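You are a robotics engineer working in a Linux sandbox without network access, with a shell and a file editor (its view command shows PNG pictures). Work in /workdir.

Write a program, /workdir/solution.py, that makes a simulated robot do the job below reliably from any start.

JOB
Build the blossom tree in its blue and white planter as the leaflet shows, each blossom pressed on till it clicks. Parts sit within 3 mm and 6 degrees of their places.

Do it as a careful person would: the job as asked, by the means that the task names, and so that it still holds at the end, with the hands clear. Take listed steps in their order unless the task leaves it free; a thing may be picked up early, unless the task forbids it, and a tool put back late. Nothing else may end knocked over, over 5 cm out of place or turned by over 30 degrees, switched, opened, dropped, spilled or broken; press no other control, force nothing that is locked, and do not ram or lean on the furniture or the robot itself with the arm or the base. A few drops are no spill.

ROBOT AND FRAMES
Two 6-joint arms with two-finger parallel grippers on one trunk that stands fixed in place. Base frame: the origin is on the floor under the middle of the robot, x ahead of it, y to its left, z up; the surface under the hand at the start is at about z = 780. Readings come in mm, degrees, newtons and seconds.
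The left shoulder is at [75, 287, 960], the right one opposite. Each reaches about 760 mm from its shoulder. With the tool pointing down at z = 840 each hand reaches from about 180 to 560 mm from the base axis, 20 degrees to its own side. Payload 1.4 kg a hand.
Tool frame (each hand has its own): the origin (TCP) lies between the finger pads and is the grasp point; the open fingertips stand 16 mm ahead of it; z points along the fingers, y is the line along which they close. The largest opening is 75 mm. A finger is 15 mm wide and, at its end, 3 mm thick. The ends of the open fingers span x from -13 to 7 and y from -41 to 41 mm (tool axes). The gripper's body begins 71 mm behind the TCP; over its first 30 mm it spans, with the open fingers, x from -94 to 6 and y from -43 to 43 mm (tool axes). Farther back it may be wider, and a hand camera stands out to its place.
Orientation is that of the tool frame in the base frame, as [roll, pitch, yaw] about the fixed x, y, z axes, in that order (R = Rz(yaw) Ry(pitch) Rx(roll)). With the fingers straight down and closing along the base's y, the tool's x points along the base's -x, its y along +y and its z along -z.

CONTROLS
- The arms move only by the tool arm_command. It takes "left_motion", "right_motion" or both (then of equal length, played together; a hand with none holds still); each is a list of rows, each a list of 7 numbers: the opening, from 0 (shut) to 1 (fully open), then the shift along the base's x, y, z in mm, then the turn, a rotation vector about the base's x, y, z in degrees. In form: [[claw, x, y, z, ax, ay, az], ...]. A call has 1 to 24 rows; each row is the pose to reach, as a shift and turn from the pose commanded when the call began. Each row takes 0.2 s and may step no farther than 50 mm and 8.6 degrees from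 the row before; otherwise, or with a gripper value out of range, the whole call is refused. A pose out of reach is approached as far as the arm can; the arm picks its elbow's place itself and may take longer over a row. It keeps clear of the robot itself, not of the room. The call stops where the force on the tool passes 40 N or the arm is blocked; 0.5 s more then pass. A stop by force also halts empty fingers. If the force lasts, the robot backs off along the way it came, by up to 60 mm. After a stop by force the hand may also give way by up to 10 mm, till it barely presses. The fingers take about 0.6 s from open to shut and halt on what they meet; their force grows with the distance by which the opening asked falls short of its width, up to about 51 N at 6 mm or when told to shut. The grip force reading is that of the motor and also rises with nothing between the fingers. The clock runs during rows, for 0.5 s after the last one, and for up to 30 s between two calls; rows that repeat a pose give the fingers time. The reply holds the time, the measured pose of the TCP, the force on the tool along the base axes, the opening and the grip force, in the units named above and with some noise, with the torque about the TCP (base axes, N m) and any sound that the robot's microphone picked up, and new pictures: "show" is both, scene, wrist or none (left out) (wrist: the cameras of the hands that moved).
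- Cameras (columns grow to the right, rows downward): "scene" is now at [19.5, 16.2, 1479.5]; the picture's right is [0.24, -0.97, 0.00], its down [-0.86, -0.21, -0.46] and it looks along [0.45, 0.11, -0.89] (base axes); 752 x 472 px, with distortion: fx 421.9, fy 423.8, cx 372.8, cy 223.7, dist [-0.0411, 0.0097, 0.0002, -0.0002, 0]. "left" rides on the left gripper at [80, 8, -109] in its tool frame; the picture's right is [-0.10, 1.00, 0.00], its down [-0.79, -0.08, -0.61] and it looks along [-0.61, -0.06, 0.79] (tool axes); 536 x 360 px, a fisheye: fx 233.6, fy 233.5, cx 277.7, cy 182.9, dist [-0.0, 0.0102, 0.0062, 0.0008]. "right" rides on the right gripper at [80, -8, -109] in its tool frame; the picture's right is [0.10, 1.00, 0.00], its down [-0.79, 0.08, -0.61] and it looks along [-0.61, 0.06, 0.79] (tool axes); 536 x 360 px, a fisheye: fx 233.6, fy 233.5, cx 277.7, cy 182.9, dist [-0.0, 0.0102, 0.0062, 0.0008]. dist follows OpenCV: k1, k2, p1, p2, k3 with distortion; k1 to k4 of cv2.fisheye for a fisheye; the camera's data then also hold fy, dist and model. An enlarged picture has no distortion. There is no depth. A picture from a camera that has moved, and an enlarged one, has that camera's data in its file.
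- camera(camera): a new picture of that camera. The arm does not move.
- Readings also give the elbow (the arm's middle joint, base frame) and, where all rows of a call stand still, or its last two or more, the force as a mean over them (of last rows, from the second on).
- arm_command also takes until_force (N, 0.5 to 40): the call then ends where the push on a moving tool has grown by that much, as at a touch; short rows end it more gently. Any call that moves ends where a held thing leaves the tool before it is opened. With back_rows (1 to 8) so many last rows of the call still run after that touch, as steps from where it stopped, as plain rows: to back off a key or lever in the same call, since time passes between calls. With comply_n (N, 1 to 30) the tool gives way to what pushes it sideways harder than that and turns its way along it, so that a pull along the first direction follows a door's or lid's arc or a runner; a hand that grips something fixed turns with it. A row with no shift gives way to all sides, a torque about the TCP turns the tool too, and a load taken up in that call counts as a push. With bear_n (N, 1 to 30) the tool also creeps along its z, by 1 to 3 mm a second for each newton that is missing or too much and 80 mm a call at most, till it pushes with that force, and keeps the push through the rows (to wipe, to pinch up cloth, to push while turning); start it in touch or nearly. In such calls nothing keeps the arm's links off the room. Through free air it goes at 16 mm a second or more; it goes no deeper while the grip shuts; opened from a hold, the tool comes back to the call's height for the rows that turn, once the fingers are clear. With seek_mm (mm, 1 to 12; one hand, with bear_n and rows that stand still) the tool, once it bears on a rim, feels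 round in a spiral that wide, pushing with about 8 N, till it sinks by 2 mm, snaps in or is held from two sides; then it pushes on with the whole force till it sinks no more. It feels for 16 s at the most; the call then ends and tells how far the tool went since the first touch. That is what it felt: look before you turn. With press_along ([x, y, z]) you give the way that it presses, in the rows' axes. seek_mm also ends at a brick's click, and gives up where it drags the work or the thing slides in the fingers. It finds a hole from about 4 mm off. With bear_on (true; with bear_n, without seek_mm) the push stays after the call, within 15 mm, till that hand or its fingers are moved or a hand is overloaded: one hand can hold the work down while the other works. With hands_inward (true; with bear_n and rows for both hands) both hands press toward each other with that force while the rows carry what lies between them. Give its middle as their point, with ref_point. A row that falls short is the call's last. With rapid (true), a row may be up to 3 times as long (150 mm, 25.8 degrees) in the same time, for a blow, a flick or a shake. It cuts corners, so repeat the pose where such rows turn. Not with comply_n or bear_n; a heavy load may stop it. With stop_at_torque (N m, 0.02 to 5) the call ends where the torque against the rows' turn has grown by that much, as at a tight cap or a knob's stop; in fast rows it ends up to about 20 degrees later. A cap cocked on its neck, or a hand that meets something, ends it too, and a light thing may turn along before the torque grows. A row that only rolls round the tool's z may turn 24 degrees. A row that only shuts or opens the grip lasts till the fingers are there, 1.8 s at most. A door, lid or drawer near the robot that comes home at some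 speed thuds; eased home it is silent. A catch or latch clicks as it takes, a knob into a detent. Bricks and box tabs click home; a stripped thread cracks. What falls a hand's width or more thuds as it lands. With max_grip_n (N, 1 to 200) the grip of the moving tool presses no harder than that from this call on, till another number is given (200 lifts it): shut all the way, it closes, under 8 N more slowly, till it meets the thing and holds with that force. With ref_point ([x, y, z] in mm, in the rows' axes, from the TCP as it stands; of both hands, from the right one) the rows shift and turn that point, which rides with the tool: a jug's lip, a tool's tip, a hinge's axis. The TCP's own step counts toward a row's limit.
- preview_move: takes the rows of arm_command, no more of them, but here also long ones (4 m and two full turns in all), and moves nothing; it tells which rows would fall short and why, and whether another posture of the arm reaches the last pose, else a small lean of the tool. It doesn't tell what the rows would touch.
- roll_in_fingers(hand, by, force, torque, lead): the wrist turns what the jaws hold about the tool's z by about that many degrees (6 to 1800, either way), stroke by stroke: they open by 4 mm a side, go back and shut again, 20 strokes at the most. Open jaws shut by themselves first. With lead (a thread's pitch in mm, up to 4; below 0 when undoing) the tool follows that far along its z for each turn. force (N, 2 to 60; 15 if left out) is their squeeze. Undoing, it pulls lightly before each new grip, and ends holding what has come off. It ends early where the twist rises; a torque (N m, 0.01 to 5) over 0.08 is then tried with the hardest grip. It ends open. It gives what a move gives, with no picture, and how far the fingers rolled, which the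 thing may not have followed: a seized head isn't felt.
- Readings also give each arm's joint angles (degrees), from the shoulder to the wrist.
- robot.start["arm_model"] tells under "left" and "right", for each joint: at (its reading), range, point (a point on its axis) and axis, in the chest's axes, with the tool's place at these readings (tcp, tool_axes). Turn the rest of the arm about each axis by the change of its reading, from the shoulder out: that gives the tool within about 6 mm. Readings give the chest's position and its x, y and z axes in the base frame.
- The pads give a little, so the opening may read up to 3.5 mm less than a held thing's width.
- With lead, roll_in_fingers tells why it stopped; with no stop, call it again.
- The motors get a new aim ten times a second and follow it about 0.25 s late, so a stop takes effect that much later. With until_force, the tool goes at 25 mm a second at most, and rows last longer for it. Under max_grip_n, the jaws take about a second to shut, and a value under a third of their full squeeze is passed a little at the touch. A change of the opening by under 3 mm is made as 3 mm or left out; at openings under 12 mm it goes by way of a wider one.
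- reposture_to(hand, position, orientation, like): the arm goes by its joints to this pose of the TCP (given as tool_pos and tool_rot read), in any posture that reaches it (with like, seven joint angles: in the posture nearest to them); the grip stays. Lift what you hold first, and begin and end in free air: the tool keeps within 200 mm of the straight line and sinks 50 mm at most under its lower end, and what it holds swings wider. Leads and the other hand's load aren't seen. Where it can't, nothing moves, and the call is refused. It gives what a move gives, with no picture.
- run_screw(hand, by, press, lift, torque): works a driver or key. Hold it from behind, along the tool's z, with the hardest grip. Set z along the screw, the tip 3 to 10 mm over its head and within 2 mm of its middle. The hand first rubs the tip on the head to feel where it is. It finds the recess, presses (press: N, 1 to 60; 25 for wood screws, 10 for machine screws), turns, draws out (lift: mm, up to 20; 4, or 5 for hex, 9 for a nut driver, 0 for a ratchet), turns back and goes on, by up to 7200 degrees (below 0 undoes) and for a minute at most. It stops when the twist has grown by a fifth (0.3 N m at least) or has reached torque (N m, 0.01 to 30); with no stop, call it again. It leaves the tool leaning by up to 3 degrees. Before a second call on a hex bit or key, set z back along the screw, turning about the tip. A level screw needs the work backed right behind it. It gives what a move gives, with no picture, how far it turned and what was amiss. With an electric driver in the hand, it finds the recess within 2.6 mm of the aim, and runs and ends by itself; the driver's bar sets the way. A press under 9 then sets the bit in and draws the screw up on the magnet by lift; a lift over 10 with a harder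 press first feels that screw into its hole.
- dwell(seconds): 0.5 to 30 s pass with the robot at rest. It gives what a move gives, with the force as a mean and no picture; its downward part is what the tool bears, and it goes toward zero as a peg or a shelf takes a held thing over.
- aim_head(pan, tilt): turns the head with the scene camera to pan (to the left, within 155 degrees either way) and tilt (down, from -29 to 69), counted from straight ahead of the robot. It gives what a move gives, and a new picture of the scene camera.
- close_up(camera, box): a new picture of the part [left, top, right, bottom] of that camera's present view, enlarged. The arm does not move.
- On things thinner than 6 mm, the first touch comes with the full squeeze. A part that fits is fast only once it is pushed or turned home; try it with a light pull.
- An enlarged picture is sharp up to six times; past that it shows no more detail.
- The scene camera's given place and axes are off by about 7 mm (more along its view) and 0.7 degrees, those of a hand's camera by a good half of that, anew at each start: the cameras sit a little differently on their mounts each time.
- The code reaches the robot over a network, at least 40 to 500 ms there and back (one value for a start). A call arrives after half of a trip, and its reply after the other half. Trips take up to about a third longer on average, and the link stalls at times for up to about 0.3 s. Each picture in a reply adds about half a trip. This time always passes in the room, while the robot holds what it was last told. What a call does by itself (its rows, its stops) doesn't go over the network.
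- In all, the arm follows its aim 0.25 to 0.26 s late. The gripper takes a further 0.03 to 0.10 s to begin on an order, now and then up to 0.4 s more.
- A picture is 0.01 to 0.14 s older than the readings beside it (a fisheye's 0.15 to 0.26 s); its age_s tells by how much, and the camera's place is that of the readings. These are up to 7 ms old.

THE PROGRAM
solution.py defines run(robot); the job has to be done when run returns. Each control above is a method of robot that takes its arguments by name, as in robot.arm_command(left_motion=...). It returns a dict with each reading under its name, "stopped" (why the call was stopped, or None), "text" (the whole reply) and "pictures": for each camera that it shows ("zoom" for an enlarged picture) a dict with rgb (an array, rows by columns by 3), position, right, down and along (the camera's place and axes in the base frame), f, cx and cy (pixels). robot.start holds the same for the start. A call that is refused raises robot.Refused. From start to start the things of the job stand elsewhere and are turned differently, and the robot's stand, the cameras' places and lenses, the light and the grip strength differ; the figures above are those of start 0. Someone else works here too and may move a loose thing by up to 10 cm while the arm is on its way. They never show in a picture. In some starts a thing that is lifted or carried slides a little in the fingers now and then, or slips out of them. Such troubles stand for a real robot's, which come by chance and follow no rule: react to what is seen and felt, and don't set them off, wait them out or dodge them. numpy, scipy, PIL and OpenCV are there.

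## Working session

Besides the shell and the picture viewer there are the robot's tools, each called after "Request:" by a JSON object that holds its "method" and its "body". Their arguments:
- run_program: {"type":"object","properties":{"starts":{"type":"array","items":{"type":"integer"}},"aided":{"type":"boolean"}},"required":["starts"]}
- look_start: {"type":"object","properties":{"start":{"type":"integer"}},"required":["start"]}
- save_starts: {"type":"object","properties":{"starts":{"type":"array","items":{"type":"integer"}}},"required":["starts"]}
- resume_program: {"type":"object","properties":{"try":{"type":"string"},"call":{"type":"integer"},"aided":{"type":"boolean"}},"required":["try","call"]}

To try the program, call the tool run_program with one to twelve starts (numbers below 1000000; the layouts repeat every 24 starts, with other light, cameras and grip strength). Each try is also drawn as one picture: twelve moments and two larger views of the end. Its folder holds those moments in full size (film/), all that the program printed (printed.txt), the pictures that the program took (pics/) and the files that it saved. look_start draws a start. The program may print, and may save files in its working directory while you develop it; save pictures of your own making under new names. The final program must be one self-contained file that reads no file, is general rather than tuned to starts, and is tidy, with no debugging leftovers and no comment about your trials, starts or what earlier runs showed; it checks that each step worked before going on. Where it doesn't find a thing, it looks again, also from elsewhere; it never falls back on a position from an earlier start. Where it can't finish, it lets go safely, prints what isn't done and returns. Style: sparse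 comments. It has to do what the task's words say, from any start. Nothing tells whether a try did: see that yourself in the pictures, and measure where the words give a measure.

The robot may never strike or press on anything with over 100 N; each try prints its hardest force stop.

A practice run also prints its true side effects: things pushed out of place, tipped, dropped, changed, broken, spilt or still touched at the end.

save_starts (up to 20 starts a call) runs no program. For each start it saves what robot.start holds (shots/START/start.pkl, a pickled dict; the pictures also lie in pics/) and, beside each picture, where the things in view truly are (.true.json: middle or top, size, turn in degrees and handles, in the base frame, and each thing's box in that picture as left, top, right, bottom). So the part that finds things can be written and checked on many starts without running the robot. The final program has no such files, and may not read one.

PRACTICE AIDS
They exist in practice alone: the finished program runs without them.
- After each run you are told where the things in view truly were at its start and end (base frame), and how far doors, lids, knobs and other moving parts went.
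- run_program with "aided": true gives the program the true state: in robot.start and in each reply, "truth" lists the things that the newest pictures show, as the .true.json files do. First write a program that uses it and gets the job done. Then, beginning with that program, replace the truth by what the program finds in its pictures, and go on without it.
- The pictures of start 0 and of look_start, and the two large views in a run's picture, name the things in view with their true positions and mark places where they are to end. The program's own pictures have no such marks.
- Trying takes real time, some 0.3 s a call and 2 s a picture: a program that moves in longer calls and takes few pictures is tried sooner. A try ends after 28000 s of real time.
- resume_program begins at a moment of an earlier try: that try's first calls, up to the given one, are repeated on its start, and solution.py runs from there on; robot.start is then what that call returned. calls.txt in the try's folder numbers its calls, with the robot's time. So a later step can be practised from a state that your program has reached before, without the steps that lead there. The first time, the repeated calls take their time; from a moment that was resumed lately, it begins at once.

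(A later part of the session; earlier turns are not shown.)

View /workdir/dev/m.png

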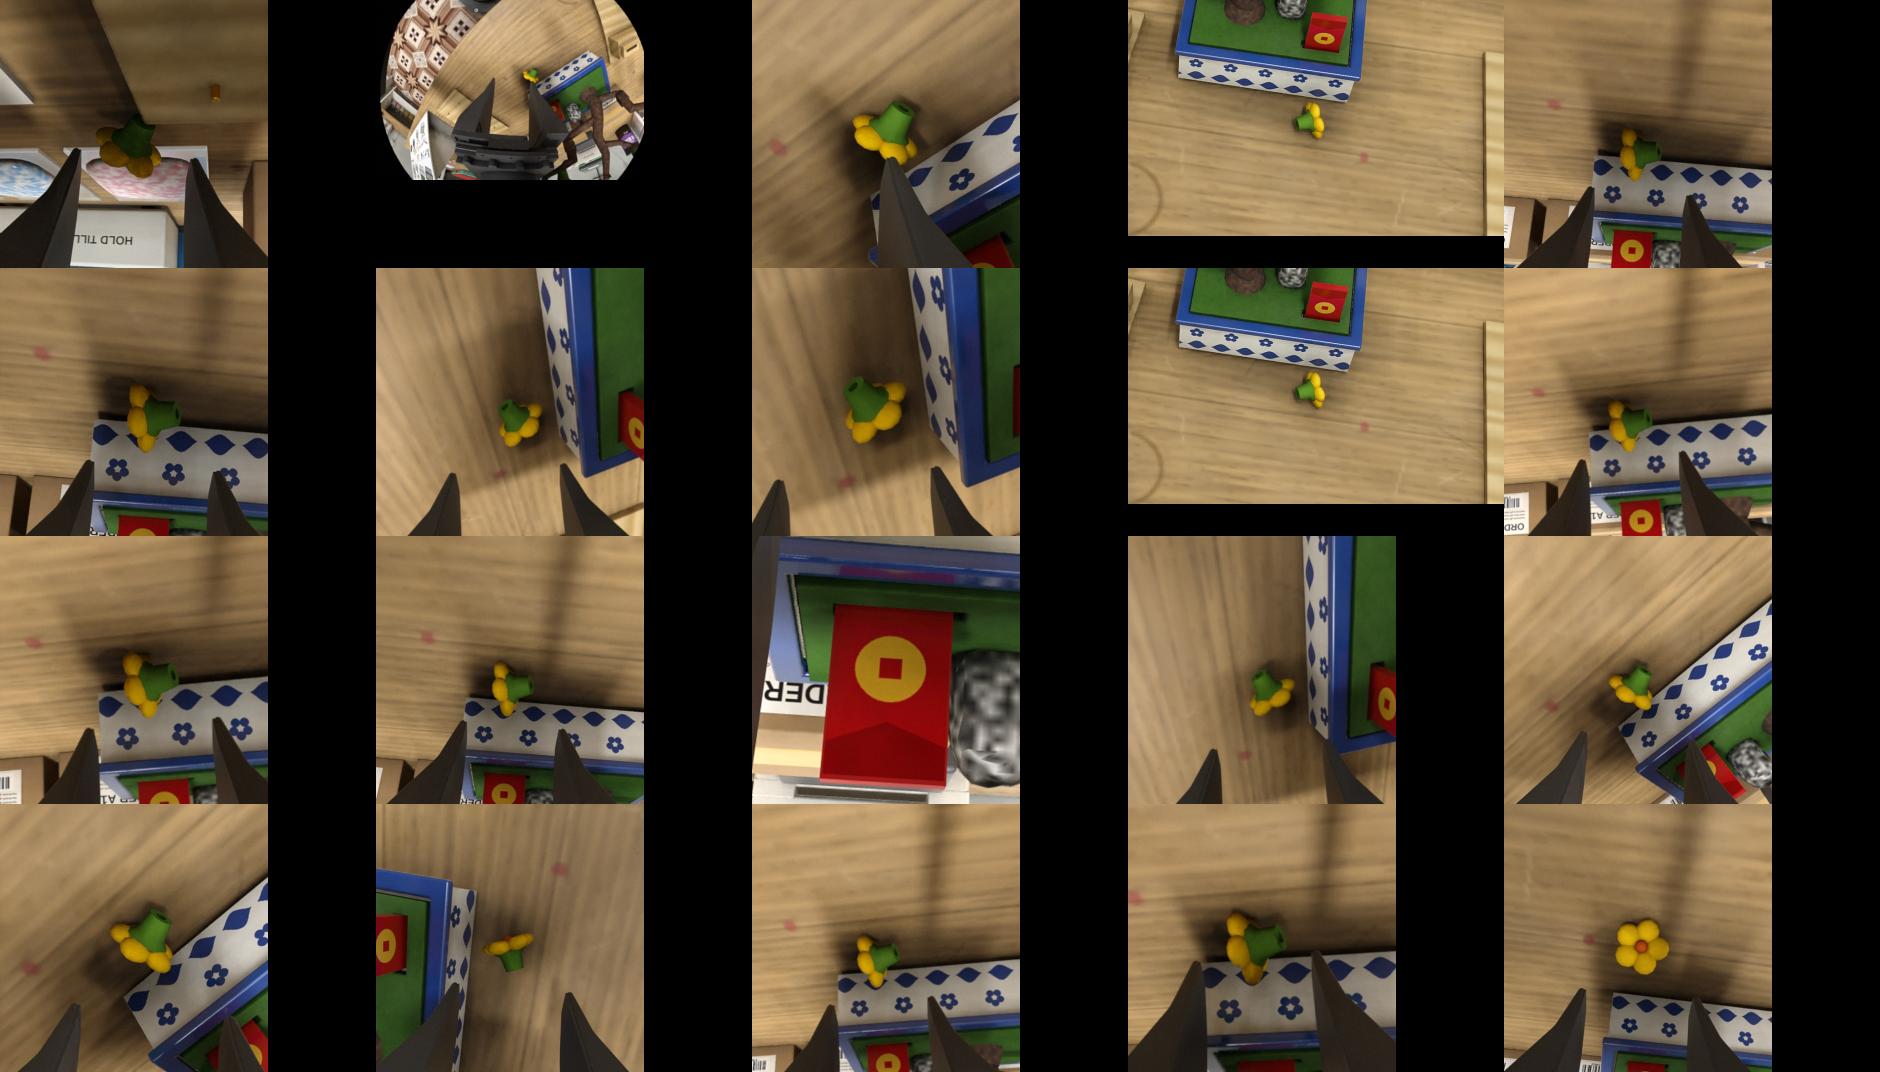

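View /workdir/runs/058_start150/film.png

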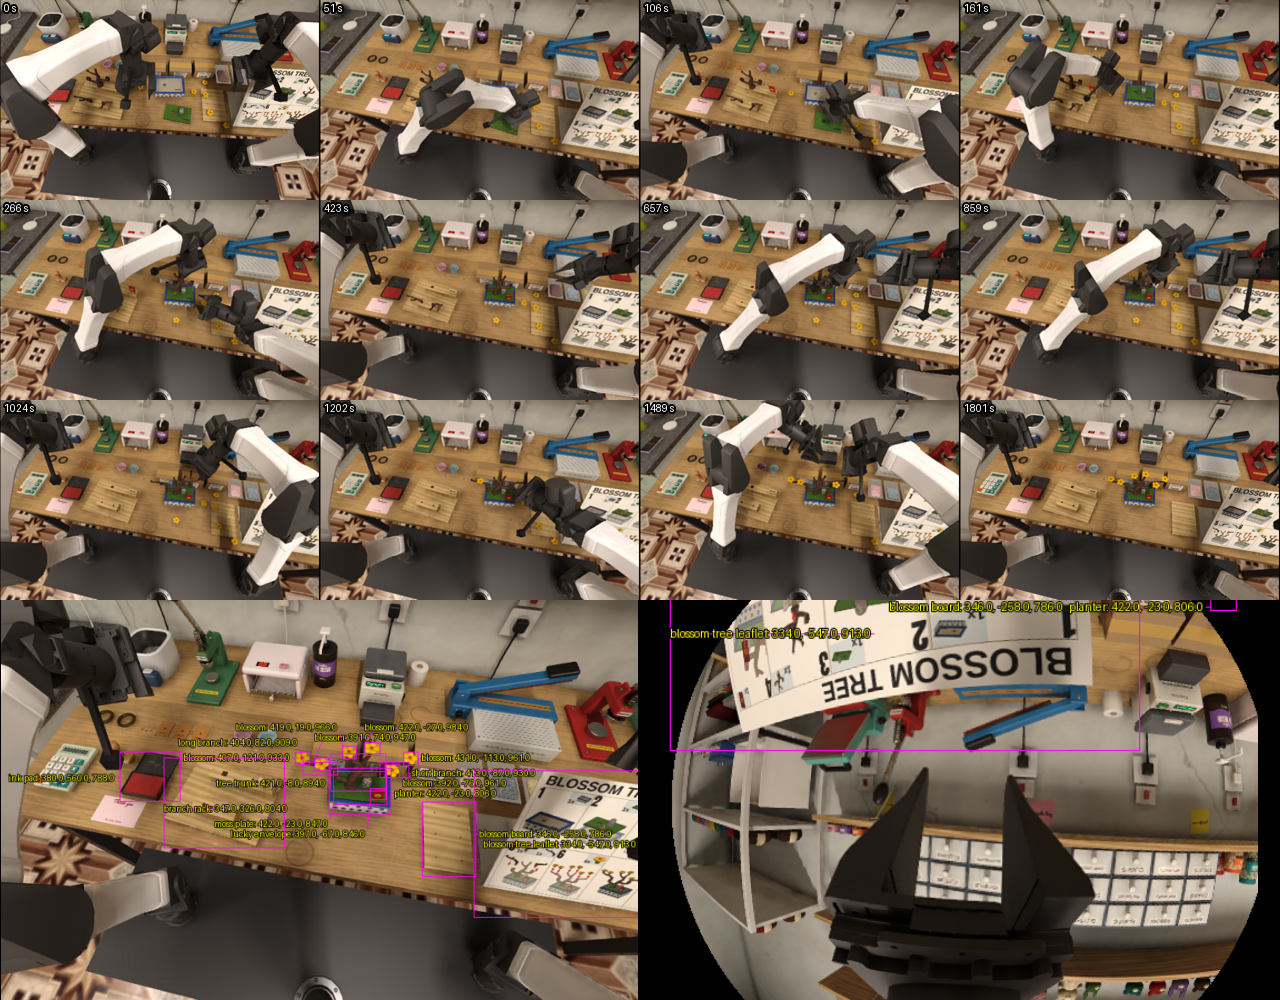

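```bash
cd /workdir; cmp solution.py runs/058_start156/solution.py && cmp solution.py runs/057_start133/solution.py && echo "delivered file = tested file"; python3 -m py_compile solution.py && echo compiles; grep -n "^import\|^from" solution.py; grep -c "open(\|truth\|say(" solution.py; grep -l Setback runs/05[78]_*/printed.txt | wc -l; grep -l "left the tool" runs/05[78]_*/printed.txt; grep -L "tree is built" runs/05[78]_*/printed.txt | wc -l
```

```text
delivered file = tested file
compiles
6:import contextlib
7:import functools
8:import itertools
10:import cv2
11:import numpy as np
12:from scipy.spatial import ConvexHull
13:from scipy.spatial.transform import Rotation
0
11
runs/057_start138/printed.txt
runs/058_start150/printed.txt
0
```

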